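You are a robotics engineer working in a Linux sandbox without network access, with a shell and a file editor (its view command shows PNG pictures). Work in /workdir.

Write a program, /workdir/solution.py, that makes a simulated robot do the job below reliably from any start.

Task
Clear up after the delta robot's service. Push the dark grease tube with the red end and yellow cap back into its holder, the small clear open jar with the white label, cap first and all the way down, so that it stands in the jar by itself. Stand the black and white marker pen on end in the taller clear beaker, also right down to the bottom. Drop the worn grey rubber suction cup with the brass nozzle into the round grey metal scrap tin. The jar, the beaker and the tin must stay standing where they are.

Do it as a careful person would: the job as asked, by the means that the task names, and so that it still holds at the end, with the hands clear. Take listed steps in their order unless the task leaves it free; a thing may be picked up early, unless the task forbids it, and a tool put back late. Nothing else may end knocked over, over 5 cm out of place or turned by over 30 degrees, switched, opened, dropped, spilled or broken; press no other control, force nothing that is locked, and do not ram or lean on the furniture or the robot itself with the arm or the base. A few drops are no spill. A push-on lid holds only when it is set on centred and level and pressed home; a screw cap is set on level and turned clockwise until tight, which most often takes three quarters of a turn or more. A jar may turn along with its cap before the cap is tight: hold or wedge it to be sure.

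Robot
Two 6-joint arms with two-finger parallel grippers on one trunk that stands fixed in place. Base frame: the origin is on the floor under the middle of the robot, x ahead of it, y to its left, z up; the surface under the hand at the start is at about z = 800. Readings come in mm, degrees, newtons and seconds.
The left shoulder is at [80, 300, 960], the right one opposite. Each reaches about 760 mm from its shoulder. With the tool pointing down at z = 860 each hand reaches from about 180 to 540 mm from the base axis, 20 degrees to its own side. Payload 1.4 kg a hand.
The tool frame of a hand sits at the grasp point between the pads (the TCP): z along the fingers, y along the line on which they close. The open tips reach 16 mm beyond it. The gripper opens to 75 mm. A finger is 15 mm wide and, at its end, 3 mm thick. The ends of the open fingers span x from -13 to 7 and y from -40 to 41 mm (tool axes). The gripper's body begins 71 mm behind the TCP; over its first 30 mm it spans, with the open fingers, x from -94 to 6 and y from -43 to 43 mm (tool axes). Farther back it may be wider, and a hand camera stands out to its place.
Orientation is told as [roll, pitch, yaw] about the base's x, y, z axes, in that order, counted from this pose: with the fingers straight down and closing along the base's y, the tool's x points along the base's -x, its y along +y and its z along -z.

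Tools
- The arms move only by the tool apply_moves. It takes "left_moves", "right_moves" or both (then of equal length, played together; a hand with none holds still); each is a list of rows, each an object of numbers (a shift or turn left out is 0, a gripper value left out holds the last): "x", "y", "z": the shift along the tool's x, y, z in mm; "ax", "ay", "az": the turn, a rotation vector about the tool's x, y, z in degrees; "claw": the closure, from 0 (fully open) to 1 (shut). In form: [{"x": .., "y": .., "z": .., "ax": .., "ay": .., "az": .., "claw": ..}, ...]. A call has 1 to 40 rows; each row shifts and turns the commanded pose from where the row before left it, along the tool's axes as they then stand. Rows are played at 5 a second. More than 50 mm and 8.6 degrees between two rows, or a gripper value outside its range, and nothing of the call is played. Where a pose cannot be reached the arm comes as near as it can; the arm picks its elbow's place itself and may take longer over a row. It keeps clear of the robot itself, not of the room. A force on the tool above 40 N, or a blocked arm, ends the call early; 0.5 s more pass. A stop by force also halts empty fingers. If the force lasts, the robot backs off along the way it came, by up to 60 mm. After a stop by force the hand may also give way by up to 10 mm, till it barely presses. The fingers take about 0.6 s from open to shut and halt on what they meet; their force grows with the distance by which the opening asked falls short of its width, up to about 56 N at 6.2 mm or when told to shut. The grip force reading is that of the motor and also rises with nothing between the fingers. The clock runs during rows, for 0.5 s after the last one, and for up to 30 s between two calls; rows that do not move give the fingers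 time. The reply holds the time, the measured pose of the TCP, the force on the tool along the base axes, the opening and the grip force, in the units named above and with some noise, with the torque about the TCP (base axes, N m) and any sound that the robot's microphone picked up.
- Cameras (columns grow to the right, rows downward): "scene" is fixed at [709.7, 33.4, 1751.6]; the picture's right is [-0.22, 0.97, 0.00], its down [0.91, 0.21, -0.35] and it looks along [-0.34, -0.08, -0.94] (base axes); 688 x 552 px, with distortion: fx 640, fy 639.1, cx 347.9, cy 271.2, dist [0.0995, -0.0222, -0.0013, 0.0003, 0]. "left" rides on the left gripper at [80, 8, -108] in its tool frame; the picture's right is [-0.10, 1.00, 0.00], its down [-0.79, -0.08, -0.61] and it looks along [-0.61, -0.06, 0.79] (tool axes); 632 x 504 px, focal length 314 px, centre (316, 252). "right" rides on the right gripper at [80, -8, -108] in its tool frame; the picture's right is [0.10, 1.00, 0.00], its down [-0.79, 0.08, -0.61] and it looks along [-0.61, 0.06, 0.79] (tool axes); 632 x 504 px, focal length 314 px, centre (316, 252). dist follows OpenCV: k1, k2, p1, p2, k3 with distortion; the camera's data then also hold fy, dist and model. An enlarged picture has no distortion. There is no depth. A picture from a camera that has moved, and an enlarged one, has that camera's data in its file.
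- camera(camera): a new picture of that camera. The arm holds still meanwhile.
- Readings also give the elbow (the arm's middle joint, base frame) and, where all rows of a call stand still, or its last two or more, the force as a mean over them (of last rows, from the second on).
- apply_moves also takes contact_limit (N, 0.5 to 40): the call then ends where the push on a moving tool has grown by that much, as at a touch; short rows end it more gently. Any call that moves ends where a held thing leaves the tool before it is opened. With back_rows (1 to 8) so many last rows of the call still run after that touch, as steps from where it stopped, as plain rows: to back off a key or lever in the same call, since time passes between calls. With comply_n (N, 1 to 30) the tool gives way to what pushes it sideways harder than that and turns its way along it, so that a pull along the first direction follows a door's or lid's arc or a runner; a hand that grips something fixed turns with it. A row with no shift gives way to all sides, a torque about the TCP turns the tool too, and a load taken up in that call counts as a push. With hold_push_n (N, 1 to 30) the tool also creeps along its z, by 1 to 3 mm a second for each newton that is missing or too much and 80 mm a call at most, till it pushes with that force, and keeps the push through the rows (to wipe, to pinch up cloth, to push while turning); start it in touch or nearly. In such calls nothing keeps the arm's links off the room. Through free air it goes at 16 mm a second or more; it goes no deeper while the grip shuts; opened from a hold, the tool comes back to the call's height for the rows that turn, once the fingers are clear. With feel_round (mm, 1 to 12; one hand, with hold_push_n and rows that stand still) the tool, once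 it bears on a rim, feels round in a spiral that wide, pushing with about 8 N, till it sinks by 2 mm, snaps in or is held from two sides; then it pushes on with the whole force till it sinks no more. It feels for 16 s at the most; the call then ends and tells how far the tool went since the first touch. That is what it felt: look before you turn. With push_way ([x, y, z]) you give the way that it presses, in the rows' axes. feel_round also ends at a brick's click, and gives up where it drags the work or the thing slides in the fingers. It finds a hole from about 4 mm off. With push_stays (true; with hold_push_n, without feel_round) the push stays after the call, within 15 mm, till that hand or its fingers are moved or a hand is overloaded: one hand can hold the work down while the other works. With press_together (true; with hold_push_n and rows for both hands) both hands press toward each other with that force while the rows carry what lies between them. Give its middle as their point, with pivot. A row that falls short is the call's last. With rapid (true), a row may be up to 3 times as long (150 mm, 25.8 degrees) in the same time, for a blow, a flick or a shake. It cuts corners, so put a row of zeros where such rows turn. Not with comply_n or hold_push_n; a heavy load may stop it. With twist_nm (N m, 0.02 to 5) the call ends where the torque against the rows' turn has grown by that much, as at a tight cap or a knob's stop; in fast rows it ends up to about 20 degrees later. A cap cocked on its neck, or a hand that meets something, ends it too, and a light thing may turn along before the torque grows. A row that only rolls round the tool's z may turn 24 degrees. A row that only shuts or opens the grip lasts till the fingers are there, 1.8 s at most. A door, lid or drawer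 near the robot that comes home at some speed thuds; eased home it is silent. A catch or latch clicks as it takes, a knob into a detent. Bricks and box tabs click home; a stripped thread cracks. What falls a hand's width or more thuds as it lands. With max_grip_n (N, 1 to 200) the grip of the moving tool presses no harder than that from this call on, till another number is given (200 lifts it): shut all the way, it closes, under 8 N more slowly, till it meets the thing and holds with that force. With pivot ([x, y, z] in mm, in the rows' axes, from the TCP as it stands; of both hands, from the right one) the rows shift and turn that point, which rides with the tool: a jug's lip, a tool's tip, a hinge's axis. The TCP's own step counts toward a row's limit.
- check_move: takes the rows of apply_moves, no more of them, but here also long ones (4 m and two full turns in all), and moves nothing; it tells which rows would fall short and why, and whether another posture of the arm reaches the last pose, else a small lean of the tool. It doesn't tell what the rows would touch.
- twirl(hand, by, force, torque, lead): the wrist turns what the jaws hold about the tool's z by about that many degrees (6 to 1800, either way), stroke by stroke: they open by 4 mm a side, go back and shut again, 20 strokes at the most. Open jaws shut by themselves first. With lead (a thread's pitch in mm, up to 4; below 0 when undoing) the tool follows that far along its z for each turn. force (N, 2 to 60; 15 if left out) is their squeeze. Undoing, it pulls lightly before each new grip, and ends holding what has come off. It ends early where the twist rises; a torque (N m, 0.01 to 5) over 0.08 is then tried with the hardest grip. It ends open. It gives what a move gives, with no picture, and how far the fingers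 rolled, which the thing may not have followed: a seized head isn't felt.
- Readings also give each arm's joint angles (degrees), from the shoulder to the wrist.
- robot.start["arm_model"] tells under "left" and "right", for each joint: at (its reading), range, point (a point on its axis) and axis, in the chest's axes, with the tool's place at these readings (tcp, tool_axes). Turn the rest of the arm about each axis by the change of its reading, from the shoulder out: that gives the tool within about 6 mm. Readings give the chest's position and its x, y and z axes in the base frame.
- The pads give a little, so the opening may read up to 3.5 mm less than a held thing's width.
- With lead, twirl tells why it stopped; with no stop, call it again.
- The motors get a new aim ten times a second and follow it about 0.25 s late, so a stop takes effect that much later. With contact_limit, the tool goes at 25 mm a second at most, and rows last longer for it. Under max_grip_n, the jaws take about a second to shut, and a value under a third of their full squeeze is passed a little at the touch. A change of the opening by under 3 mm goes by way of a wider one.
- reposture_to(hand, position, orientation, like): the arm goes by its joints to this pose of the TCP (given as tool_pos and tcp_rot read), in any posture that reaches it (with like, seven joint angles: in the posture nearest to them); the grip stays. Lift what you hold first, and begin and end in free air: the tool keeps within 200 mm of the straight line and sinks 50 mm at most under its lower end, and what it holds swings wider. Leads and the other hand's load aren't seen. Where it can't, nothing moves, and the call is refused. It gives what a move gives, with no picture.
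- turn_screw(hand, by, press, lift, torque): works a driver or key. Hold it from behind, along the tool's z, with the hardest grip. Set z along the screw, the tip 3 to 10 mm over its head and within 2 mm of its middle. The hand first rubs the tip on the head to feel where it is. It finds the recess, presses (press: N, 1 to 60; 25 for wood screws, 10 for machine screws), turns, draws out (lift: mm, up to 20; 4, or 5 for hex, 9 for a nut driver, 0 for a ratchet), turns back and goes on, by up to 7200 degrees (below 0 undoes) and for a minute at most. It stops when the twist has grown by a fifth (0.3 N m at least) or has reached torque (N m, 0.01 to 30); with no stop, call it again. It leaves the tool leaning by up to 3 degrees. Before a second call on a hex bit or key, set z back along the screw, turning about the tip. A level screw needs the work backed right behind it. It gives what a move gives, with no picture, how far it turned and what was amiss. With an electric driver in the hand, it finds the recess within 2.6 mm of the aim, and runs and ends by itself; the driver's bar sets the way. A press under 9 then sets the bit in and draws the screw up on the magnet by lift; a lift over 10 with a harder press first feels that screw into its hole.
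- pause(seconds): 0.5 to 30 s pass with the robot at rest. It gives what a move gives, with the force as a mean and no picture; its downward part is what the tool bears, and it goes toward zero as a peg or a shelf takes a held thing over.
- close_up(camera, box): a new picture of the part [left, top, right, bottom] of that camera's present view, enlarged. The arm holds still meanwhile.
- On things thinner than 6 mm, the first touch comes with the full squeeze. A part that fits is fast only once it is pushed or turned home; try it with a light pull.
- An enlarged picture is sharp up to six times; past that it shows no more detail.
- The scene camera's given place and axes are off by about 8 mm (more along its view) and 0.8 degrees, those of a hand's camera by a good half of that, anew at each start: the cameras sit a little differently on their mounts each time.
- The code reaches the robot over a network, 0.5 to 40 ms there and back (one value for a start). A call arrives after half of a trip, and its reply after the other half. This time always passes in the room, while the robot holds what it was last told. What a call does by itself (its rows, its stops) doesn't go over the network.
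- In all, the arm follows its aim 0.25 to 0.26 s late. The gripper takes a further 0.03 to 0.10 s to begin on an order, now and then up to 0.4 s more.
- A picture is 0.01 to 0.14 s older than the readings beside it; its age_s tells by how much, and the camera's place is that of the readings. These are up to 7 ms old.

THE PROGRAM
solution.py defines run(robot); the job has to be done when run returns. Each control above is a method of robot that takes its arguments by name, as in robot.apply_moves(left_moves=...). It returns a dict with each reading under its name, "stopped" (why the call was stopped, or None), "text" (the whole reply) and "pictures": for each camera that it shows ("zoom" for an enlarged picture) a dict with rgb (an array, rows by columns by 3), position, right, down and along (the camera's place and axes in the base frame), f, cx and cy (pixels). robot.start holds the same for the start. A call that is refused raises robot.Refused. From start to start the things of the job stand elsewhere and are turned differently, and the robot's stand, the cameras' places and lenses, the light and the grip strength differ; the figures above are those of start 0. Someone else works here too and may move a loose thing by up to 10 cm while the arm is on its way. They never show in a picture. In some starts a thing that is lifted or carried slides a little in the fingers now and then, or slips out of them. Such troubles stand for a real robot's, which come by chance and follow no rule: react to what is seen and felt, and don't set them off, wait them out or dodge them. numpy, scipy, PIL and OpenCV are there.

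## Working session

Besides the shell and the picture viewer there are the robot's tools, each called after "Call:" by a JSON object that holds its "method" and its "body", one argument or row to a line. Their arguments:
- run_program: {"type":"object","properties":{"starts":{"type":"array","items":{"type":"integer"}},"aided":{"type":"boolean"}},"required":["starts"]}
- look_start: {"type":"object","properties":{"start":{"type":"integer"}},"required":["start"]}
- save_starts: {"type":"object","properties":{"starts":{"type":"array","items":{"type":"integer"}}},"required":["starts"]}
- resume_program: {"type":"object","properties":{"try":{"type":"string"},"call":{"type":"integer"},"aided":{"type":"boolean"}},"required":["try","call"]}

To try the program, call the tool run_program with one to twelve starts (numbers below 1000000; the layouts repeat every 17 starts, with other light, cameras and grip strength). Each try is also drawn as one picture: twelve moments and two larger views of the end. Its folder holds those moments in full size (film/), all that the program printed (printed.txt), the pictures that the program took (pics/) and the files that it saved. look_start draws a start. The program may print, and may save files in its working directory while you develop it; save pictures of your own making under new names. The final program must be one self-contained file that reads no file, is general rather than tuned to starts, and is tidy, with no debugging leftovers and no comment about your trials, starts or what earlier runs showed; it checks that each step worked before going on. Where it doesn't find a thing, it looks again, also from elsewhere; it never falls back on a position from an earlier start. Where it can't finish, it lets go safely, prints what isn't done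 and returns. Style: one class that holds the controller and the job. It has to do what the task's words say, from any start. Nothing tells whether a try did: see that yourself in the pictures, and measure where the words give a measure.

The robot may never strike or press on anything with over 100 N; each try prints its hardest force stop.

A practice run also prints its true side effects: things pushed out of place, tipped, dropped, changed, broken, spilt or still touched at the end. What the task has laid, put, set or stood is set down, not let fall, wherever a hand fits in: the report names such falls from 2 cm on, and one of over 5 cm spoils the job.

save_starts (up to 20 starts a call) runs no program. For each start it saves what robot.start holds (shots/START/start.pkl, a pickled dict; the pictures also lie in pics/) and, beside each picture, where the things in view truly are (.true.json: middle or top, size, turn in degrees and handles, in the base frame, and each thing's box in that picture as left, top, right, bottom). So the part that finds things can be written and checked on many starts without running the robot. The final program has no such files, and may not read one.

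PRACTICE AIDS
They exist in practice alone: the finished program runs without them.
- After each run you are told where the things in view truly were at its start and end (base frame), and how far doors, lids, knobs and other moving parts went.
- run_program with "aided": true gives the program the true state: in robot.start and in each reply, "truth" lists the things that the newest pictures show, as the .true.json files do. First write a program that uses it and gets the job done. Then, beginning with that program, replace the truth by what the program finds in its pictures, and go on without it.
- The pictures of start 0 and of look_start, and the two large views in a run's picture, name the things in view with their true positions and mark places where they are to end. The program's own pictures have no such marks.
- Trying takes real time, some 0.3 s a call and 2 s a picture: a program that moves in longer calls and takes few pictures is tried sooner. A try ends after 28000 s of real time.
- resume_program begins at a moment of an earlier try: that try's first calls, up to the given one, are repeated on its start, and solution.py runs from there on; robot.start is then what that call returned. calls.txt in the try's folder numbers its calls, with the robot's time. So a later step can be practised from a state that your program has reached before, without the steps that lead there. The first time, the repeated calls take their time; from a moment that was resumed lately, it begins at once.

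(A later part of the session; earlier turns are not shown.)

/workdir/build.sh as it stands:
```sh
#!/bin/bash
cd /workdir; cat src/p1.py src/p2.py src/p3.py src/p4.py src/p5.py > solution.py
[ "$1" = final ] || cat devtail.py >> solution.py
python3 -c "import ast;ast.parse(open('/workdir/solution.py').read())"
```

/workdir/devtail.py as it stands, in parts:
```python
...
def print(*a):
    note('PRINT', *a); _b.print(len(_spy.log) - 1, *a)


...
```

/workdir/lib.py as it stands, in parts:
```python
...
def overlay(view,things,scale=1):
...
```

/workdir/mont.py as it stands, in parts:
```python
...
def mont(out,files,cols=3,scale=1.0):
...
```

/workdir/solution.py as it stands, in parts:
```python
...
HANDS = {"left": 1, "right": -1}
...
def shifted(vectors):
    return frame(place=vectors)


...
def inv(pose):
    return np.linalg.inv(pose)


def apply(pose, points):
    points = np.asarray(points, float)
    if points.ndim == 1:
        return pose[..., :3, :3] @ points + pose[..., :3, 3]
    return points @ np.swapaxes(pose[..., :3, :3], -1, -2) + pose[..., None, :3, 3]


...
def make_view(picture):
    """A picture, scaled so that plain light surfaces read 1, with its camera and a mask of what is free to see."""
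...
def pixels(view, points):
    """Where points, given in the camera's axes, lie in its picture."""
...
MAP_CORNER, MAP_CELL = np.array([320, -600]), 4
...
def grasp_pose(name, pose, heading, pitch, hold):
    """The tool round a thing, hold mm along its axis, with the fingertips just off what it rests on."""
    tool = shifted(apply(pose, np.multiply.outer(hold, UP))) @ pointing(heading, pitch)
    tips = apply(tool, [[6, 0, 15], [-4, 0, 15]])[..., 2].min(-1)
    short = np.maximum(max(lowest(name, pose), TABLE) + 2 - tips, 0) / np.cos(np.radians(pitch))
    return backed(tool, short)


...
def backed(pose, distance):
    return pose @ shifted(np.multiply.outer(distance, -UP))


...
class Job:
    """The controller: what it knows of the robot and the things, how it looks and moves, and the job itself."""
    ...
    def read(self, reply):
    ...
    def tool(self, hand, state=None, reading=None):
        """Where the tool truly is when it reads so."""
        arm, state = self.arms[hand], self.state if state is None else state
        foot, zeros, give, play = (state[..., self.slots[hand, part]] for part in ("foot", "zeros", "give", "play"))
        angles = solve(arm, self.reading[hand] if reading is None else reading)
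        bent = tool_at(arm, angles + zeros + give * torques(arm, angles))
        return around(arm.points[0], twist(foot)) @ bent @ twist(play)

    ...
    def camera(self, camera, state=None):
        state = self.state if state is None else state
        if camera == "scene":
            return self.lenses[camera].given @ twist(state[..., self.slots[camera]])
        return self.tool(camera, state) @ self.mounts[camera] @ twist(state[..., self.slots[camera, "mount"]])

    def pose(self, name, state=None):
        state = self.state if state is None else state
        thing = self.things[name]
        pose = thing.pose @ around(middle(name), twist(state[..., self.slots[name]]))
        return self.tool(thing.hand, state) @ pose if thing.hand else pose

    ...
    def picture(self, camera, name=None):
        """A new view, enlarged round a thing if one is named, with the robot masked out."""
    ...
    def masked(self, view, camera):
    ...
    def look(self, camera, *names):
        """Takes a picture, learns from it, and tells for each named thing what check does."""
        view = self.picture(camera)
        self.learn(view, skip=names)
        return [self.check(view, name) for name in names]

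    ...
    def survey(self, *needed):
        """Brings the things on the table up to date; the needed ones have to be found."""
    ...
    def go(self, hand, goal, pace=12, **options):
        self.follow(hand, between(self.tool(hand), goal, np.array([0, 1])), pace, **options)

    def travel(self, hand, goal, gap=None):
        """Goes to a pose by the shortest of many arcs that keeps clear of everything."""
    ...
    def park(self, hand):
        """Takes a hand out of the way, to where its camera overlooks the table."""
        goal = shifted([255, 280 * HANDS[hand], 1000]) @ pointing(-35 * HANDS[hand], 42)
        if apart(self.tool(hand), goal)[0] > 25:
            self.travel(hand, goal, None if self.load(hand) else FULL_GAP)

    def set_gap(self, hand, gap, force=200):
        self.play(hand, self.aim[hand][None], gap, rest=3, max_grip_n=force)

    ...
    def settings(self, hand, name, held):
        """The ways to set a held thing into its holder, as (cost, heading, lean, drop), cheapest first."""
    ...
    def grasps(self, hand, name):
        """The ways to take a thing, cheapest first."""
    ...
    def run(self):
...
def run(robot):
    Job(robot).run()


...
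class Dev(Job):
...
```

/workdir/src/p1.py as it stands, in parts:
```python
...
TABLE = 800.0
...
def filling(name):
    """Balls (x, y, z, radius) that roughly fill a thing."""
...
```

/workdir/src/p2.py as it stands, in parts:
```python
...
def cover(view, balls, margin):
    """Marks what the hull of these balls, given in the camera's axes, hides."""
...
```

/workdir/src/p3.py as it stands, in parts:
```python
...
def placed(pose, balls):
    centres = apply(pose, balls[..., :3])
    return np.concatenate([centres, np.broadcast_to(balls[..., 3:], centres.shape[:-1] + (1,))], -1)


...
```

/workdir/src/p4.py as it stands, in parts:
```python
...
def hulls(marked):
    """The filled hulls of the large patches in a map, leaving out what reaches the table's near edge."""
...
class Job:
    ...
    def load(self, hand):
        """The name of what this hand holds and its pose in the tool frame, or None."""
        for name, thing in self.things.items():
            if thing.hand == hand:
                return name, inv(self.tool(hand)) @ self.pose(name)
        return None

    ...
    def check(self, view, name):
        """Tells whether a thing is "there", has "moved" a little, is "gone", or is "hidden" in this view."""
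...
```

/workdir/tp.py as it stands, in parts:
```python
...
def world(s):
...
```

View /workdir/start0/pics/000_scene.png

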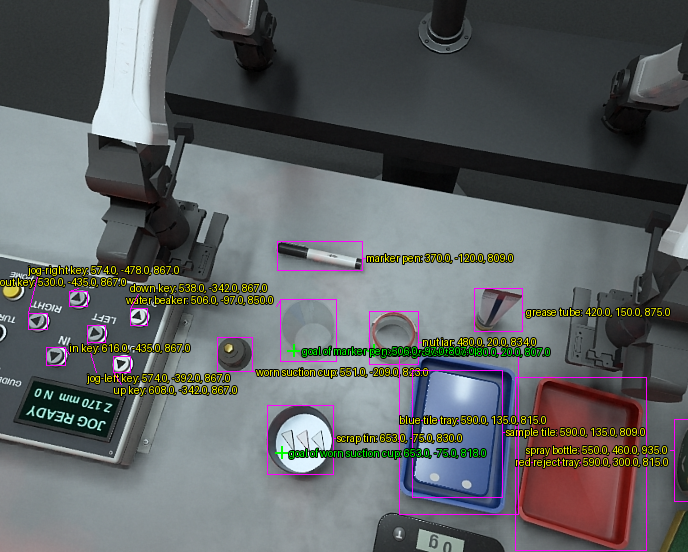

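```bash
cd /workdir && cat lib.py tc.py mont.py tp.py; ls runs runs/008_start6; cat runs/008_start6/notes.txt | tail -60; cat shots/6/pics/000_scene.true.json 2>/dev/null | head -150
```

```text
import pickle,time,json,glob,sys,os
exec(''.join(open(f'/workdir/src/p{i}.py').read() for i in (1,2,3,4,5) if os.path.exists(f'/workdir/src/p{i}.py')))
from mont import mont
np.set_printoptions(precision=2,suppress=True,linewidth=170)
NAMES={'grease tube':'tube','nut jar':'jar','marker pen':'pen','water beaker':'beaker','worn suction cup':'cup','scrap tin':'tin'}
def centres(ts): return {NAMES[t['name']]:np.array(t['centre'],float) for t in ts if t['name'] in NAMES}
def overlay(view,things,scale=1):
    im=np.clip(view.rgb*150,0,255).astype(np.uint8)
    im[view.free==0]=im[view.free==0]//2+np.array([0,0,40],np.uint8)
    im=cv2.resize(im,None,fx=scale,fy=scale,interpolation=cv2.INTER_CUBIC)
    col=[(0,255,0),(255,0,255),(0,0,255),(0,255,255),(0,255,0)]
    for n,T in things.items():
        if apply(T,middle(n))[2]<20: continue
        e=edges_seen(n,T,0.02)
        for u,k in zip(pixels(view,apply(T,e.points)),e.kinds):
            if np.abs(u).max()<3000: cv2.circle(im,tuple(np.round(((u+.5)*scale-.5)*16).astype(int)),16,col[k],-1,cv2.LINE_AA,4)
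    return im
from tp import *
out=[]
for s in map(int,sys.argv[1:]):
    j,v=world(s)
    for n in list(j.things):
        j.check(v,n)
    j.clutter=clutter_in(v,j.camera('scene'),{n:j.pose(n) for n in j.things}); cam=j.camera('scene')
    x, y = MAP_CORNER[:, None, None] + MAP_CELL * np.mgrid[:150, :300]
    where = pixels(v, apply(inv(cam), np.stack([x, y, np.full(x.shape, 865)], -1))).astype(np.float32)
    im=np.clip(cv2.remap(v.rgb,where,None,cv2.INTER_LINEAR)*150,0,255).astype(np.uint8)
    for (h,d),c in zip(j.clutter,((0,255,0),(255,255,0))):
        m=(d<=0).astype(np.uint8); im[m>cv2.erode(m,np.ones((3,3)))]=c
    out.append(im)
mont('tmp/a.png',out,4,1.15)
import sys
from PIL import Image, ImageDraw
def mont(out,files,cols=3,scale=1.0):
    ims=[Image.open(f).convert('RGB') if isinstance(f,str) else Image.fromarray(f) for f in files]
    w=int(max(i.width for i in ims)*scale);h=int(max(i.height for i in ims)*scale)
    W=Image.new('RGB',(w*cols,h*((len(ims)+cols-1)//cols)))
    for k,i in enumerate(ims):
        i=i.resize((int(i.width*scale),int(i.height*scale)),Image.LANCZOS)
        if isinstance(files[k],str): ImageDraw.Draw(i).text((3,3),files[k].split('/')[-1],fill=(255,255,0))
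        W.paste(i,((k%cols)*w,(k//cols)*h))
    W.save(out)
if __name__=='__main__': mont(sys.argv[1],sys.argv[4:],int(sys.argv[2]),float(sys.argv[3]))
from lib import *
def true_pose(t):
    n=NAMES[t['name']]; c=np.array(t['centre'],float)
    R=about('z',t['yaw']+180)@about('y',90) if n=='pen' else about('z',t['yaw'])
    return shifted(c)@R@shifted(-middle(n))
def world(s):
    st=pickle.load(open(f'shots/{s}/start.pkl','rb'))
    t=json.load(open(glob.glob(f'shots/{s}/pics/*scene.true.json')[0])); t=t if isinstance(t,list) else t['things']
    j=Job(Record(start=st)); v=j.masked(make_view(st['pictures']['scene']),'scene')
    for x in t:
        if x['name'] in NAMES: j.believe(NAMES[x['name']],true_pose(x),np.ones(6))
    j.clutter=clutter_in(v,j.camera('scene'),{n:j.pose(n) for n in j.things})
    for h in HANDS: j.reading[h]=shifted([255, 280 * HANDS[h], 1000]) @ pointing(-35 * HANDS[h], 42)
    return j,v
if __name__=='__main__':
  for s in map(int,sys.argv[1:]):
    j,v=world(s); line=f'{s}:'
    for n,h in HOLDERS.items():
        t0=time.time()
        try:
            g=j.choose_grasp(n); w=j.settings(g.hand,n,g.held)[0]
            line+=f' {n} {g.hand} c{g.cost:.0f} h{g.heading:.0f} p{g.pitch} {g.hold} -> c{w[0]:.0f} h{w[1]} l{w[2]} d{w[3]} ({time.time()-t0:.0f}s) |'
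        except (RuntimeError,KeyError) as e: line+=f' {n} {e} |'
        j.believe(n,raised(shifted(j.pose(h)[:3,3]),6),np.ones(6))
    print(line,flush=True)
runs:
002_start0
003_start0
004_start0
006_start0
006_start1
006_start12
006_start2
006_start7
007_start0
008_start1
008_start2
008_start3
008_start4
008_start5
008_start6

runs/008_start6:
calls.txt
film
film.png
log.pkl
notes.txt
pics
printed.txt
solution.py
     learn right tube 0.85/0.41
     check right hidden  err [-0.2  0.1 -0.2] tilt 0/0
#92 camera {'camera': 'left'}
     learn left jar 0.64/0.83 tin 0.85/0.67 cup 0.56/0.52 pen 0.61/0.76 tube 0.60/0.53
     check left gone beaker 0.54/0.73 beaker+ 0.56/0.74 err [-0.2  0.1 -0.2] tilt 0/0
#93 camera {'camera': 'scene'}
     learn scene jar 0.68/0.90 tin 0.82/1.00 cup 0.85/1.00 tube 0.62/1.00
     check scene there beaker 0.81/0.58 beaker+ 0.82/0.60 err [-0.2  0.1 -0.2] tilt 0/0
#94 move right 12 rows t 114.7 pos [499.3 -38.1 938.6] F [-0.9 -0.2  2.3] gap 19.5 25.3  
     reached right off [-3.2  1.7  0.6 -0.3 -0.5 -0.1] lead [ 5.7 -1.5 -0.6 -0.2  0.5 -0.2]
#95 camera {'camera': 'right'}
     check right there pen 0.66/0.58 pen+ 0.70/0.57 err [ 1.1 -1.7 -1. ] tilt 180/89
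RELEASE pen err [ 1.1 -1.7 -1. ] tilt 180/89 truth [511.0, -36.0, 872.0] holder err [-0.2  0.1 -0.2] tilt 0/0
#96 move right 4 rows t 116.4 pos [499.2 -38.4 937.9] F [-0.3  0.8  3.5] gap 43.5 0.0  
#97 move right 7 rows t 118.3 pos [454.4 -65.7 952.5] F [ 2.   1.2 -1.5] gap 43.5 0.0  
     reached right off [ 5.8 -0.4  2.6  0.   0.2  0. ] lead [-1.1 -1.3 -2.9 -0.2  0.1 -0.2]
#98 move right 15 rows t 121.9 pos [ 259.5 -279.5 1005.1] F [ 0.3  0.2 -1. ] gap 75.0 0.0  
     reached right off [ 0.8  1.5  1.8 -0.1  0.3  0.2] lead [-0.8 -1.9 -2.2  0.2 -0.2 -0.2]
#99 close_up {'camera': 'scene', 'box': [278, 188, 416, 298]}
     cands pen [(0.79, 516, -36, 904), (0.66, 513, -35, 921), (0.66, 518, -36, 903), (0.61, 511, -34, 883)]
#100 close_up {'camera': 'left', 'box': [186, 152, 331, 268]}
     cands pen [(0.67, 507, -30, 872), (0.6, 515, -39, 870), (0.49, 515, -39, 870)]
INSIDE pen True err [-3.   4.   1.1] tilt 179/90
#101 camera {'camera': 'scene'}
     check scene there jar 0.68/0.90 jar+ 0.68/0.90 err [-0.7  1.1 -0.2] tilt 0/0
     check scene there tin 0.82/1.00 tin+ 0.82/1.00 err [1.6 0.1 0.1] tilt 0/0
     check scene there cup 0.85/1.00 cup+ 0.85/1.00 err [ 0.1 -0.8  0.1] tilt 0/0
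     check scene there beaker 0.85/1.00 beaker+ 0.85/1.00 err [-0.2  0.  -0.2] tilt 0/0
PRINT TROUBLE no grasp leads from the cup to the tin
#102 camera {'camera': 'scene'}
     check scene there jar 0.68/0.90 jar+ 0.68/0.90 err [-0.7  1.1 -0.2] tilt 0/0
     check scene there tin 0.83/1.00 tin+ 0.83/1.00 err [1.7 0.1 0.1] tilt 0/0
     check scene there cup 0.85/1.00 cup+ 0.85/1.00 err [ 0.1 -0.8  0.1] tilt 0/0
     check scene there beaker 0.85/1.00 beaker+ 0.85/1.00 err [-0.2  0.  -0.2] tilt 0/0
PRINT TROUBLE no grasp leads from the cup to the tin
#103 camera {'camera': 'scene'}
     check scene there jar 0.68/0.90 jar+ 0.67/0.90 err [-0.6  1.1 -0.2] tilt 0/0
     check scene there tin 0.82/1.00 tin+ 0.82/1.00 err [1.8 0.  0.1] tilt 0/0
     check scene there cup 0.84/1.00 cup+ 0.84/1.00 err [ 0.2 -0.9  0.1] tilt 0/0
     check scene there beaker 0.85/1.00 beaker+ 0.85/1.00 err [-0.1  0.  -0.2] tilt 0/0
PRINT TROUBLE no grasp leads from the cup to the tin
#104 camera {'camera': 'scene'}
     check scene there jar 0.68/0.90 jar+ 0.68/0.90 err [-0.6  1.1 -0.2] tilt 0/0
     check scene there tin 0.82/1.00 tin+ 0.83/1.00 err [1.8 0.  0.1] tilt 0/0
     check scene there cup 0.85/1.00 cup+ 0.85/1.00 err [ 0.2 -1.   0.1] tilt 0/0
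     check scene there beaker 0.85/1.00 beaker+ 0.85/1.00 err [-0.1  0.  -0.2] tilt 0/0
PRINT TROUBLE no grasp leads from the cup to the tin
#105 camera {'camera': 'scene'}
     check scene there jar 0.68/0.90 jar+ 0.68/0.90 err [-0.6  1.1 -0.2] tilt 0/0
     check scene there tin 0.83/1.00 tin+ 0.83/1.00 err [1.9 0.  0.1] tilt 0/0
     check scene there cup 0.85/1.00 cup+ 0.85/1.00 err [ 0.3 -1.   0.1] tilt 0/0
     check scene there beaker 0.85/1.00 beaker+ 0.85/1.00 err [-0.1 -0.  -0.2] tilt 0/0
PRINT TROUBLE no grasp leads from the cup to the tin
#106 camera {'camera': 'scene'}
     check scene there jar 0.69/0.90 jar+ 0.68/0.90 err [-0.6  1.1 -0.2] tilt 0/0
     check scene there tin 0.82/1.00 tin+ 0.83/1.00 err [ 2.  -0.   0.1] tilt 0/0
     check scene there cup 0.85/1.00 cup+ 0.85/1.00 err [ 0.3 -1.1  0.1] tilt 0/0
     check scene there beaker 0.85/1.00 beaker+ 0.85/1.00 err [-0.1 -0.  -0.2] tilt 0/0
PRINT TROUBLE no grasp leads from the cup to the tin
PRINT Not done: the cup is not in the tin: no grasp leads from the cup to the tin.{"time_s": 0.0, "things": [{"name": "grease tube", "centre": [420.0, 200.0, 875.0], "size": [48.0, 31.0, 150.0], "yaw": -90.0, "tilt": 0, "foot_top_z": [800.0, 950.0], "box": [219, 318, 257, 336]}, {"name": "nut jar", "centre": [480.0, 70.0, 834.0], "size": [72.0, 72.0, 68.0], "yaw": -90.0, "tilt": 0, "foot_top_z": [800.0, 868.0], "box": [282, 259, 319, 298]}, {"name": "worn suction cup", "centre": [597.0, -211.0, 823.0], "size": [52.0, 52.0, 46.0], "yaw": -100.0, "tilt": 0, "foot_top_z": [800.0, 846.0], "box": [398, 174, 423, 199]}, {"name": "scrap tin", "centre": [685.0, -67.0, 830.0], "size": [90.0, 88.0, 60.0], "yaw": 9.0, "tilt": 0, "foot_top_z": [800.0, 860.0], "box": [311, 138, 355, 190]}, {"name": "marker pen", "centre": [370.0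, -70.0, 809.0], "size": [135.0, 20.0, 18.0], "yaw": -90.0, "tilt": 0, "foot_top_z": [800.0, 818.0], "box": [350, 294, 417, 322]}, {"name": "water beaker", "centre": [511.0, -40.0, 850.0], "size": [76.0, 74.0, 100.0], "yaw": 8.0, "tilt": 0, "foot_top_z": [800.0, 900.0], "box": [328, 219, 368, 264]}, {"name": "down key", "centre": [538.0, -292.0, 867.0], "handles": [[538.0, -292.0, 872.0]], "moves": "slides", "axis": [0.0, 0.0, -1.0], "now": -0.0, "shut_open": [0.0, 4.0], "box": [458, 184, 470, 196]}, {"name": "jog-left key", "centre": [574.0, -342.0, 867.0], "handles": [[574.0, -342.0, 872.0]], "moves": "slides", "axis": [0.0, 0.0, -1.0], "now": -0.0, "shut_open": [0.0, 4.0], "box": [475, 161, 483, 172]}, {"name": "up key", "centre": [608.0, -292.0, 867.0], "handles": [[608.0, -292.0, 872.0]], "moves": "slides", "axis": [0.0, 0.0, -1.0], "now": -0.0, "shut_open": [0.0, 4.0], "box": [445, 152, 458, 164]}, {"name": "red reject tray", "centre": [590.0, 350.0, 815.0], "size": [135.0, 190.0, 30.0], "yaw": -93.0, "tilt": 0, "foot_top_z": [800.0, 830.0], "box": [102, 216, 193, 301]}, {"name": "jog-right key", "centre": [574.0, -428.0, 867.0], "handles": [[574.0, -428.0, 872.0]], "moves": "slides", "axis": [0.0, 0.0, -1.0], "now": -0.0, "shut_open": [0.0, 4.0], "box": [519, 146, 528, 156]}, {"name": "home key", "centre": [538.0, -480.0, 867.0], "handles": [[538.0, -480.0, 872.0]], "moves": "slides", "axis": [0.0, 0.0, -1.0], "now": -0.0, "shut_open": [0.0, 4.0]}, {"name": "in key", "centre": [616.0, -385.0, 867.0], "handles": [[616.0, -385.0, 872.0]], "moves": "slides", "axis": [0.0, 0.0, -1.0], "now": -0.0, "shut_open": [0.0, 4.0], "box": [488, 134, 500, 143]}, {"name": "sample tile", "centre": [590.0, 185.0, 809.0], "size": [105.0, 160.0, 11.0], "yaw": -89.0, "tilt": 0, "foot_top_z":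 [804.0, 815.0], "box": [196, 204, 266, 290]}, {"name": "blue tile tray", "centre": [590.0, 185.0, 815.0], "size": [135.0, 190.0, 30.0], "yaw": -88.0, "tilt": 0, "foot_top_z": [800.0, 830.0], "box": [181, 191, 277, 300]}, {"name": "spray bottle", "centre": [550.0, 510.0, 935.0], "size": [111.0, 58.0, 270.0], "yaw": -10.0, "tilt": 0, "foot_top_z": [800.0, 1070.0], "box": [-12, 275, 91, 343]}]}
```

```bash
cd /workdir && ls runs/008_start6/pics | head -30; ls runs/008_start6/pics | wc -l; python3 -c "
import pickle
L=pickle.load(open('runs/008_start6/log.pkl','rb'))
print(len(L))
for i,(n,k,o) in enumerate(L[:16]): print(i,n,list((o.get('pictures') or {}).keys()))
print(sum(len(o.get('pictures') or {}) for n,k,o in L))
"; head -20 runs/008_start6/calls.txt
```

```text
000_left.json
000_left.png
000_right.json
000_right.png
000_scene.json
000_scene.png
006_scene.json
006_scene.png
007_zoom.json
007_zoom.png
008_zoom.json
008_zoom.png
009_zoom.json
009_zoom.png
010_zoom.json
010_zoom.png
011_zoom.json
011_zoom.png
013_zoom.json
013_zoom.png
014_left.json
014_left.png
015_right.json
015_right.png
016_scene.json
016_scene.png
018_left.json
018_left.png
019_left.json
019_left.png
106
107
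0 start ['scene', 'right', 'left']
1 apply_moves []
2 apply_moves []
3 apply_moves []
4 apply_moves []
5 camera ['scene']
6 close_up ['zoom']
7 close_up ['zoom']
8 close_up ['zoom']
9 close_up ['zoom']
10 close_up ['zoom']
11 close_up ['zoom']
12 camera ['left']
13 camera ['right']
14 camera ['scene']
15 apply_moves []
53
1 2.2 s apply_moves
2 5.1 s apply_moves
3 7.0 s apply_moves
4 10.0 s apply_moves
5 10.0 s camera
6 10.4 s close_up
7 11.1 s close_up
8 11.8 s close_up
9 14.0 s close_up
10 16.2 s close_up
11 17.1 s close_up
12 17.2 s camera
13 17.7 s camera
14 18.6 s camera
15 22.2 s apply_moves
16 22.2 s camera
17 22.7 s camera
18 24.8 s apply_moves
19 25.7 s apply_moves
20 25.7 s camera
```

```bash
cd /workdir && cat > rp.py <<'EOF'
"""replay a run with its own program up to a call; gives the job's state"""
import pickle,glob,os,sys,numpy as np
from PIL import Image
def load(run):
    L=pickle.load(open(f'runs/{run}/log.pkl','rb'))
    files=sorted(f for f in glob.glob(f'runs/{run}/pics/*.png') if not os.path.basename(f).startswith('000'))
    k=0
    for i,(n,a,o) in enumerate(L):
        for c,p in (o.get('pictures') or {}).items():
            if i==0: p['file']=f'runs/{run}/pics/000_{c}.png'
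            else:
                p['file']=files[k]; k+=1
                assert p['file'].endswith(c+'.png'),(i,c,p['file'])
    return L
def fill(o):
    o=dict(o)
    if o.get('pictures'): o['pictures']={c:{**p,'rgb':np.array(Image.open(p['file']).convert('RGB'))} for c,p in o['pictures'].items()}
    return o
class Halt(BaseException): pass
class Rob:
    class Refused(Exception): pass
    def __init__(s,L,stops,cb): s.L=L; s.i=0; s.stops=stops; s.start=fill(L[0][2]); s.cb=cb
    def __getattr__(s,name):
        def call(**k):
            if s.i in s.stops: s.cb(s.i)
            if s.i>=max(s.stops): raise Halt
            s.i+=1; assert s.L[s.i][0]==name,(s.i,name,s.L[s.i][0])
            return fill(s.L[s.i][2])
        return call
def states(run,*stops):
    """the job's state just before the call after each stop"""
    import copy
    todo=[n for n in stops if not os.path.exists(f'tmp/st_{run}_{n}.pkl')]
    if todo:
        L=load(run); ns={}
        exec(open(f'runs/{run}/solution.py').read().split('# ---- development harness')[0],ns)
        def cb(i): pickle.dump({k:v for k,v in vars(job).items() if k!='robot'},open(f'tmp/st_{run}_{i}.pkl','wb'))
        ns['print']=lambda *a:None
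        job=ns['Job'](Rob(L,todo,cb))
        try: job.run(); cb(len(L)-1)
        except Halt: pass
    return [pickle.load(open(f'tmp/st_{run}_{n}.pkl','rb')) for n in stops]
def job_at(Job,run,n):
    j=Job.__new__(Job); vars(j).update(states(run,n)[0]); return j
EOF
cat > t10.py <<'EOF'
from lib import *
from rp import *
j=job_at(Job,'008_start6',101); L=load('008_start6')
v=j.masked(make_view(fill(L[101][2])['pictures']['scene']),'scene')
cam=j.camera('scene')
x, y = MAP_CORNER[:, None, None] + MAP_CELL * np.mgrid[:150, :300]
out=[]
for H in (800,865):
    where = pixels(v, apply(inv(cam), np.stack([x, y, np.full(x.shape, H)], -1))).astype(np.float32)
    im=np.clip(cv2.remap(v.rgb,where,None,cv2.INTER_LINEAR)*150,0,255).astype(np.uint8)
    for (h,d),c in zip(j.clutter,((0,255,0),(255,255,0))):
        m=(d<=0).astype(np.uint8); im[m>cv2.erode(m,np.ones((3,3)))]=c
    out.append(cv2.resize(im,None,fx=2.3,fy=2.3))
out.append(overlay(v,{n:inv(cam)@j.pose(n) for n in j.things}))
mont('tmp/a.png',out,2,1)
for h in HANDS:
    g=j.grasps(h,'cup'); print(h,len(g))
    for a in g[:8]: print({k:v for k,v in vars(a).items() if k!='held'}, j.settings(h,'cup',a.held)[:1])
print(j.pose('cup')[:3,3],j.pose('tin')[:3,3])
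EOF
time python3 t10.py
```

```text
left 0
right 0
[ 597.12 -211.83  800.06] [686.49 -66.83 800.07]
real	0m23.697s
user	0m23.506s
sys	0m0.444s
```

View /workdir/tmp/a.png

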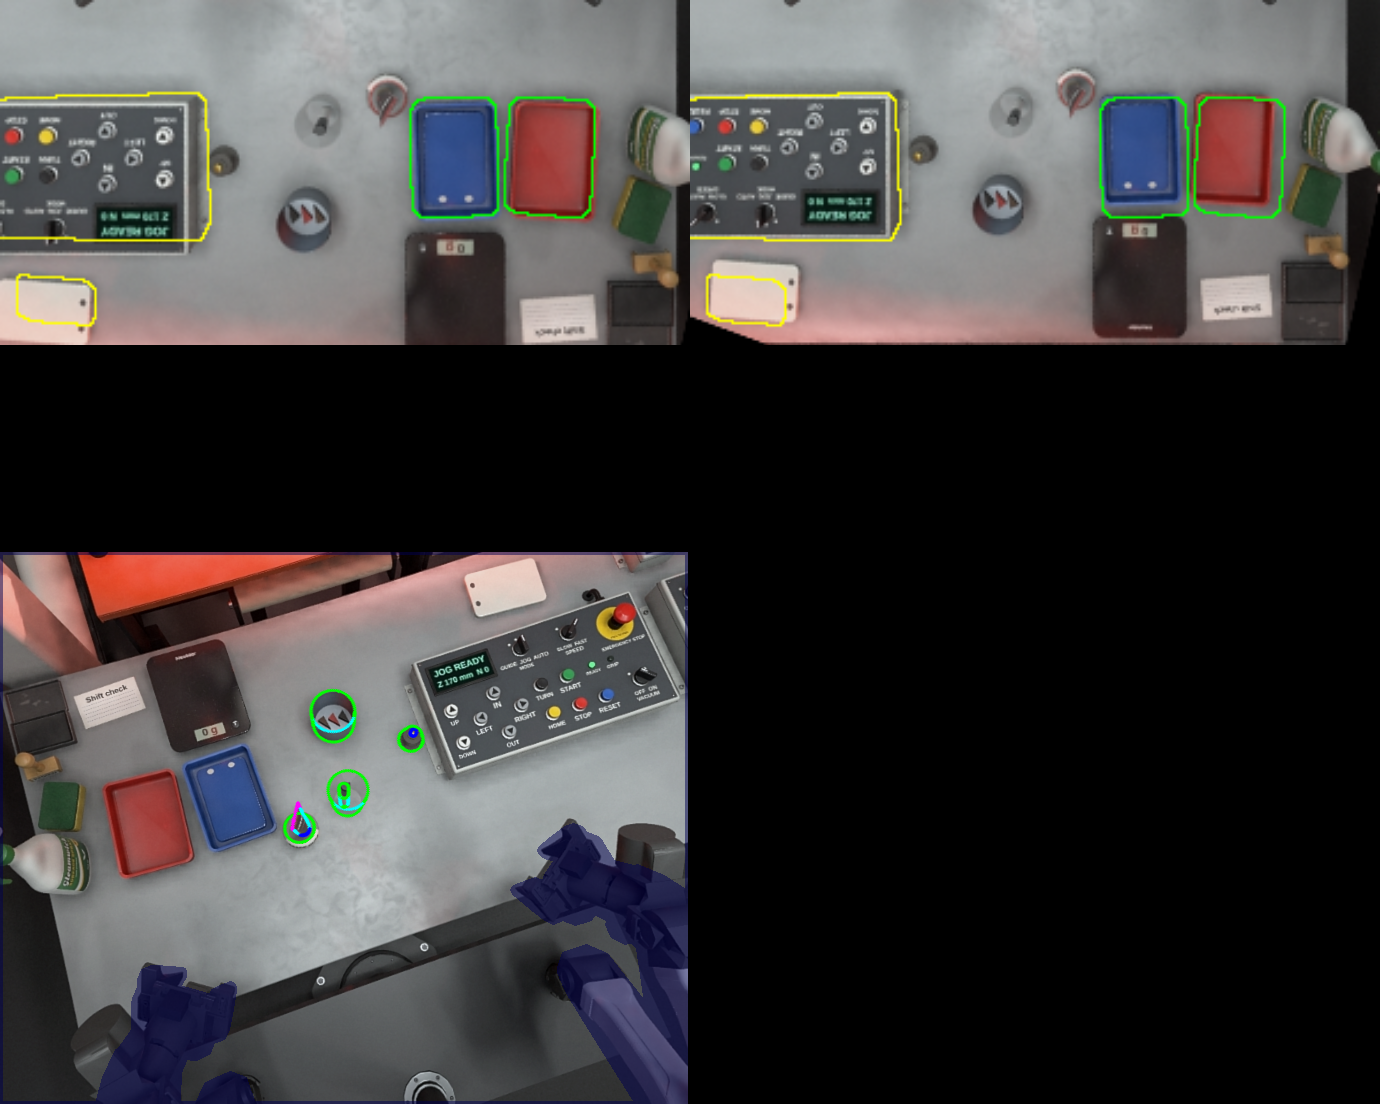

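```bash
cd /workdir && cat > t11.py <<'EOF'
from lib import *
from rp import *
out=[]
for r in ['007_start0']+[f'008_start{i}' for i in range(1,7)]:
    L=load(r); n=[i for i,(a,k,o) in enumerate(L) if a=='camera' and k['camera']=='scene'][1]
    j=job_at(Job,r,n)
    v=j.masked(make_view(fill(L[n][2])['pictures']['scene']),'scene')
    cam=j.camera('scene')
    key=[t for t in L[0][2]['truth'] if t['name'] in('down key','up key')]
    print(r,n,[t['centre'] for t in key],j.pose('cup')[:3,3])
    x, y = np.array([460,-420])[:, None, None] + 1.0 * np.mgrid[:300, :300]
    where = pixels(v, apply(inv(cam), np.stack([x, y, np.full(x.shape, 862)], -1))).astype(np.float32)
    im=np.clip(cv2.remap(v.rgb,where,None,cv2.INTER_CUBIC)*150,0,255).astype(np.uint8)
    im[::20,::20]=255,255,0; im[::100,::100]=255,0,0
    out.append(im)
mont('tmp/a.png',out,4,1.3)
EOF
time python3 t11.py
python3 - <<'EOF'
import json,glob
for s in range(17):
    t=json.load(open(f'/workdir/shots/{s}/pics/000_scene.true.json'))['things']
    d={x['name']:x['centre'][:2] for x in t}
    print(s,*[(k.split()[-1],d.get(k)) for k in ('down key','up key','worn suction cup','scrap tin','water beaker','nut jar','grease tube','marker pen','blue tile tray')])
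EOF
```

```text
007_start0 14 [[538.0, -342.0, 867.0], [608.0, -342.0, 867.0]] [ 552.02 -201.06  800.03]
008_start1 14 [[538.0, -292.0, 867.0], [608.0, -292.0, 867.0]] [ 475.54 -231.85  800.04]
008_start2 14 [[538.0, -292.0, 867.0], [608.0, -292.0, 867.0]] [ 565.38 -182.76  800.03]
008_start3 14 [[538.0, -292.0, 867.0], [608.0, -292.0, 867.0]] [ 585.98 -133.52  800.03]
008_start4 14 [[538.0, -292.0, 867.0], [608.0, -292.0, 867.0]] [ 529.99 -184.35  800.01]
008_start5 15 [[538.0, -292.0, 867.0], [608.0, -292.0, 867.0]] [ 569.01 -164.51  799.95]
008_start6 14 [[538.0, -292.0, 867.0], [608.0, -292.0, 867.0]] [ 596.34 -210.38  800.05]
0 ('key', [538.0, -342.0]) ('key', [608.0, -342.0]) ('cup', [551.0, -209.0]) ('tin', [653.0, -75.0]) ('beaker', [506.0, -97.0]) ('jar', [480.0, 20.0]) ('tube', [420.0, 150.0]) ('pen', [370.0, -120.0]) ('tray', [590.0, 135.0])
1 ('key', [538.0, -292.0]) ('key', [608.0, -292.0]) ('cup', [473.0, -233.0]) ('tin', [719.0, -103.0]) ('beaker', [569.0, -111.0]) ('jar', [480.0, 70.0]) ('tube', [420.0, 200.0]) ('pen', [370.0, -70.0]) ('tray', [590.0, 185.0])
2 ('key', [538.0, -292.0]) ('key', [608.0, -292.0]) ('cup', [562.0, -187.0]) ('tin', [630.0, 42.0]) ('beaker', [473.0, -95.0]) ('jar', [480.0, 70.0]) ('tube', [420.0, 200.0]) ('pen', [370.0, -70.0]) ('tray', [590.0, 185.0])
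3 ('key', [538.0, -292.0]) ('key', [608.0, -292.0]) ('cup', [579.0, -135.0]) ('tin', [683.0, -10.0]) ('beaker', [476.0, -103.0]) ('jar', [480.0, 70.0]) ('tube', [420.0, 200.0]) ('pen', [370.0, -70.0]) ('tray', [590.0, 185.0])
4 ('key', [538.0, -292.0]) ('key', [608.0, -292.0]) ('cup', [526.0, -177.0]) ('tin', [641.0, -113.0]) ('beaker', [473.0, -85.0]) ('jar', [480.0, 70.0]) ('tube', [420.0, 200.0]) ('pen', [370.0, -70.0]) ('tray', [590.0, 185.0])
5 ('key', [538.0, -292.0]) ('key', [608.0, -292.0]) ('cup', [568.0, -163.0]) ('tin', [728.0, -80.0]) ('beaker', [595.0, -22.0]) ('jar', [480.0, 70.0]) ('tube', [420.0, 200.0]) ('pen', [370.0, -70.0]) ('tray', [590.0, 185.0])
6 ('key', [538.0, -292.0]) ('key', [608.0, -292.0]) ('cup', [597.0, -211.0]) ('tin', [685.0, -67.0]) ('beaker', [511.0, -40.0]) ('jar', [480.0, 70.0]) ('tube', [420.0, 200.0]) ('pen', [370.0, -70.0]) ('tray', [590.0, 185.0])
7 ('key', [538.0, -242.0]) ('key', [608.0, -242.0]) ('cup', [519.0, -153.0]) ('tin', [592.0, 58.0]) ('beaker', [609.0, -103.0]) ('jar', [480.0, 120.0]) ('tube', [420.0, 250.0]) ('pen', [370.0, -20.0]) ('tray', None)
8 ('key', [538.0, -242.0]) ('key', [608.0, -242.0]) ('cup', [478.0, -81.0]) ('tin', [579.0, 2.0]) ('beaker', [577.0, -124.0]) ('jar', [480.0, 120.0]) ('tube', [420.0, 250.0]) ('pen', [370.0, -20.0]) ('tray', None)
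9 ('key', [538.0, -292.0]) ('key', [608.0, -292.0]) ('cup', [508.0, -186.0]) ('tin', [663.0, -55.0]) ('beaker', [515.0, -52.0]) ('jar', [480.0, 70.0]) ('tube', [420.0, 200.0]) ('pen', [370.0, -70.0]) ('tray', [590.0, 185.0])
10 ('key', [538.0, -292.0]) ('key', [608.0, -292.0]) ('cup', [531.0, -172.0]) ('tin', [708.0, -92.0]) ('beaker', [509.0, -33.0]) ('jar', [480.0, 70.0]) ('tube', [420.0, 200.0]) ('pen', [370.0, -70.0]) ('tray', [590.0, 185.0])
11 ('key', [538.0, -242.0]) ('key', [608.0, -242.0]) ('cup', [480.0, -153.0]) ('tin', [647.0, 42.0]) ('beaker', [598.0, -120.0]) ('jar', [480.0, 120.0]) ('tube', [420.0, 250.0]) ('pen', [370.0, -20.0]) ('tray', [590.0, 235.0])
12 ('key', [538.0, -292.0]) ('key', [608.0, -292.0]) ('cup', [549.0, -162.0]) ('tin', [697.0, -98.0]) ('beaker', [527.0, -23.0]) ('jar', [480.0, 70.0]) ('tube', [420.0, 200.0]) ('pen', [370.0, -70.0]) ('tray', [590.0, 185.0])
13 ('key', [588.0, -292.0]) ('key', [658.0, -292.0]) ('cup', [584.0, -180.0]) ('tin', [711.0, -36.0]) ('beaker', [576.0, -35.0]) ('jar', [530.0, 70.0]) ('tube', [470.0, 200.0]) ('pen', [420.0, -70.0]) ('tray', [640.0, 185.0])
14 ('key', [538.0, -292.0]) ('key', [608.0, -292.0]) ('cup', [539.0, -204.0]) ('tin', [616.0, -93.0]) ('beaker', [479.0, -96.0]) ('jar', [480.0, 70.0]) ('tube', [420.0, 200.0]) ('pen', [370.0, -70.0]) ('tray', [590.0, 185.0])
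15 ('key', [538.0, -242.0]) ('key', [608.0, -242.0]) ('cup', [546.0, -134.0]) ('tin', [699.0, -31.0]) ('beaker', [480.0, 4.0]) ('jar', [480.0, 120.0]) ('tube', [420.0, 250.0]) ('pen', [370.0, -20.0]) ('tray', None)
16 ('key', [538.0, -292.0]) ('key', [608.0, -292.0]) ('cup', [515.0, -201.0]) ('tin', [713.0, -83.0]) ('beaker', [519.0, -67.0]) ('jar', [480.0, 70.0]) ('tube', [420.0, 200.0]) ('pen', [370.0, -70.0]) ('tray', [590.0, 185.0])
real	0m54.190s
user	0m53.241s
sys	0m1.443s
```

View /workdir/tmp/a.png

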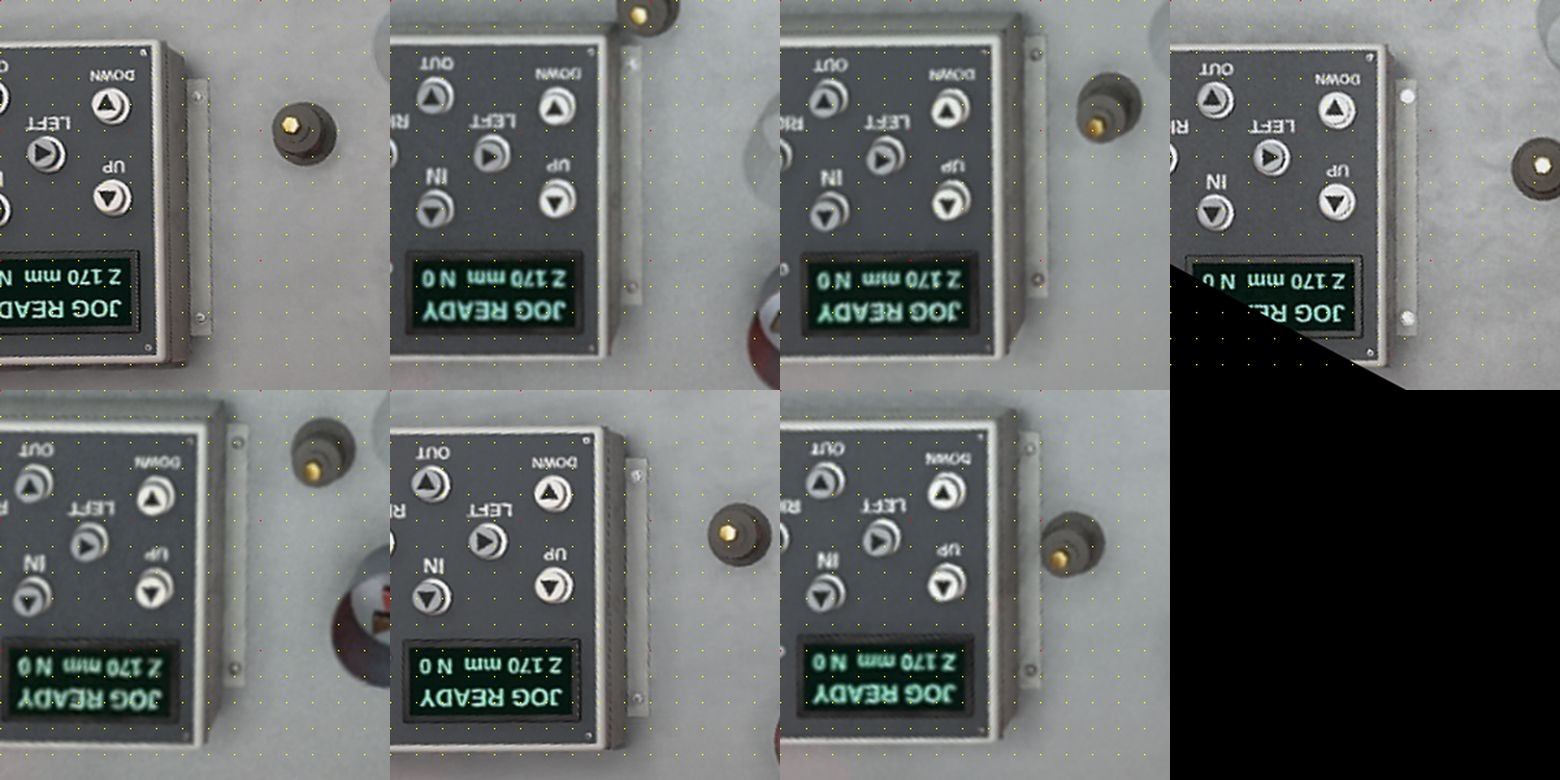

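```bash
cd /workdir && cat > t12.py <<'EOF'
from tp import *
def faces(view,camera,things,thr):
    x, y = MAP_CORNER[:, None, None] + MAP_CELL * np.mgrid[:150, :300]
    view = Record(**{**vars(view), "free": cv2.erode(view.free, np.ones((7, 7)))})
    for name, pose in things.items():
        cover(view, placed(inv(camera) @ pose, filling(name)), 12)
    where = pixels(view, apply(inv(camera), np.stack([x, y, np.full(x.shape, TABLE + 62)], -1))).astype(np.float32)
    grey=cv2.remap(view.rgb.mean(2),where,None,cv2.INTER_LINEAR); free=cv2.remap(view.free,where,None,cv2.INTER_NEAREST)
    table=np.median(grey[20:100,110:190][free[20:100,110:190]>0])
    dark=cv2.remap(cv2.erode((view.rgb.mean(2)<thr*table).astype(np.uint8),np.ones((2,2)))*view.free,where,None,cv2.INTER_NEAREST)
    return grey,dark,table
out=[]
for s in range(int(sys.argv[1]),int(sys.argv[2])):
    j,v=world(s)
    for n in list(j.things): j.check(v,n)
    grey,dark,table=faces(v,j.camera('scene'),{n:j.pose(n) for n in j.things},0.72)
    im=np.dstack([np.clip(grey/table*150,0,255).astype(np.uint8)]*3); im[dark>0,2]=200
    m=hulls(dark); im[m>cv2.erode(m,np.ones((3,3)))]=255,255,0
    out.append(im)
mont('tmp/a.png',out,5,1.1)
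EOF
time python3 t12.py 0 35
```

```text
real	0m29.465s
user	0m29.299s
sys	0m0.254s
```

View /workdir/tmp/a.png

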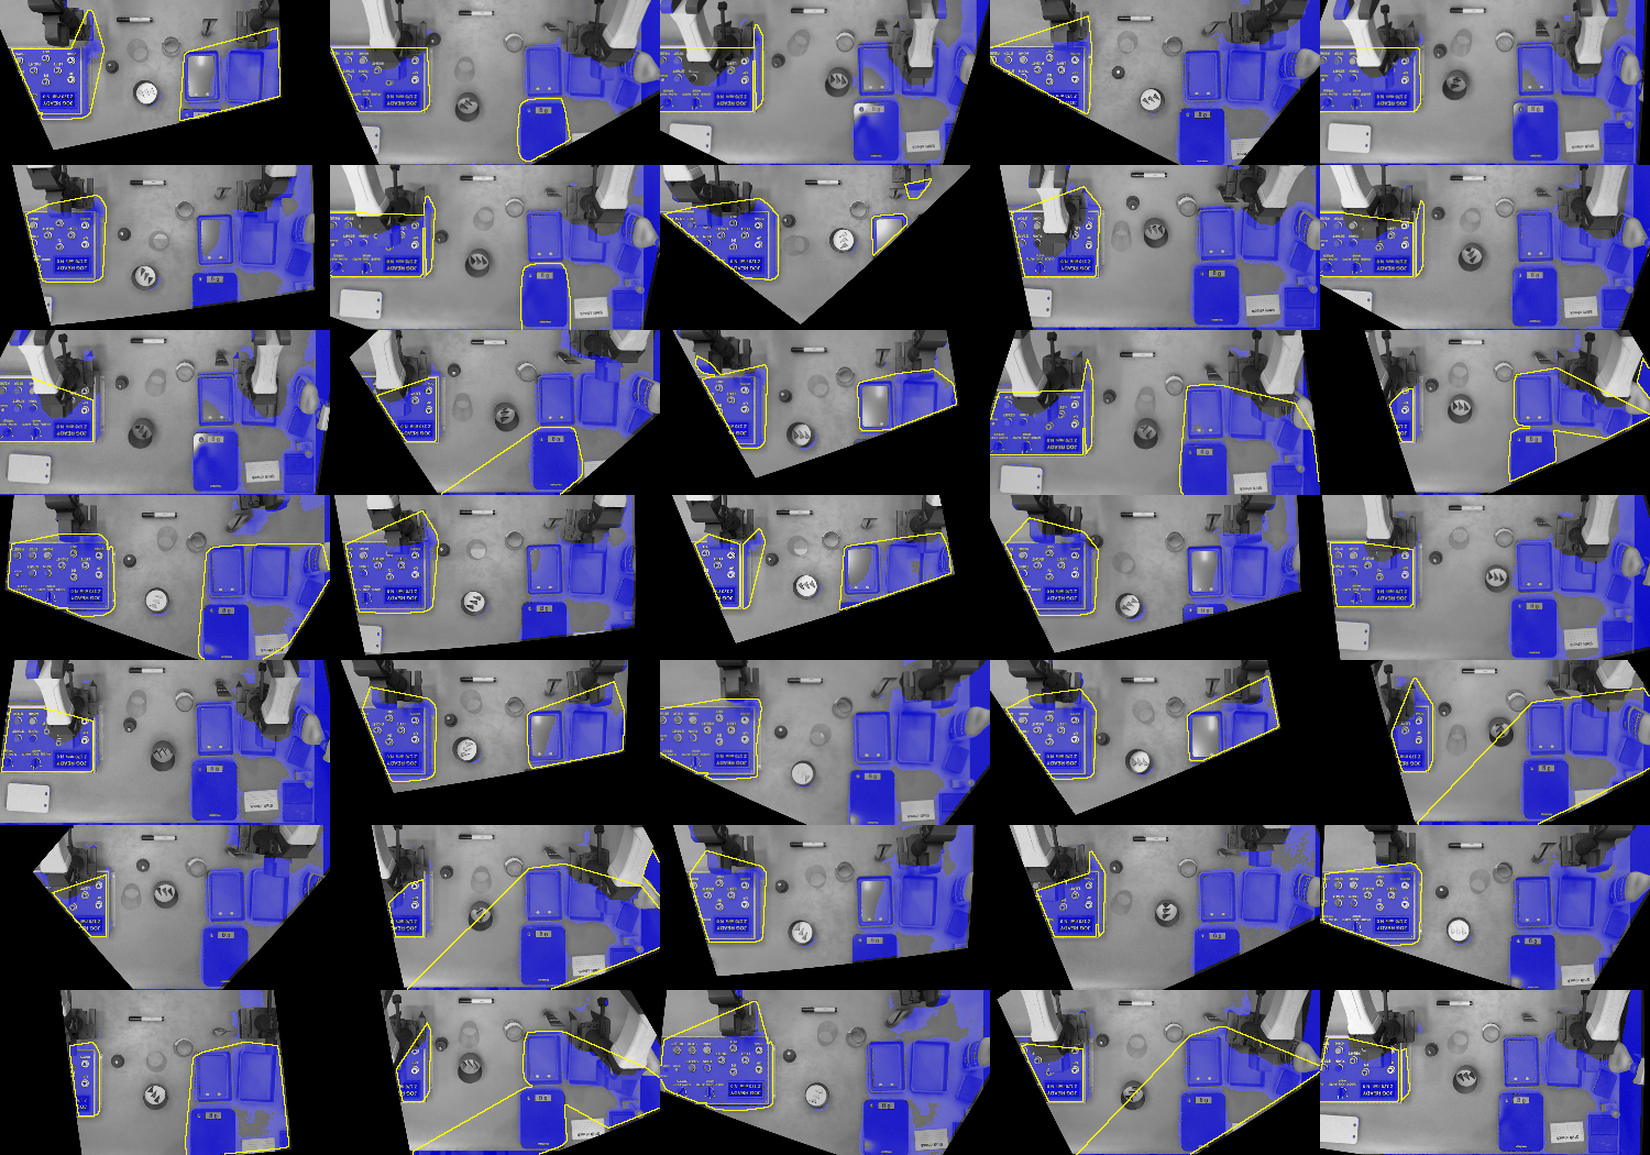

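```bash
cd /workdir && ./build.sh && cat >> solution.py <<'EOF'

def _exp(s):
    for hand in HANDS:
        s.go(hand, shifted([-100, 0, 10]) @ s.tool(hand), pace=25, exact=False); s.park(hand)
    s.survey()
    for hand in HANDS: s.look(hand)
    hand='right'
    g=lambda hold: grasp_pose('cup', s.pose('cup'), 20, 10, hold)
    s.travel(hand, backed(g(52),70), 70)
    for d in (70,30):
        s.look(hand,'cup'); s.go(hand, backed(g(52),d))
    for hold in (56,52,48,43,38,32,24):
        s.look(hand,'cup'); s.go(hand, g(hold)); s.look(hand,'cup'); s.go(hand, g(hold))
        s.set_gap(hand,0,15)
        s.picture(hand); 
        print('hold',hold,'tips z',round(apply(s.tool(hand),[0,0,15])[2],1),'gap',s.gap[hand], _spy.truth['cup']['centre'],_spy.truth['cup']['tilt'])
        s.set_gap(hand,70)
Dev.run=_exp
EOF
```

```text
(no output)
```

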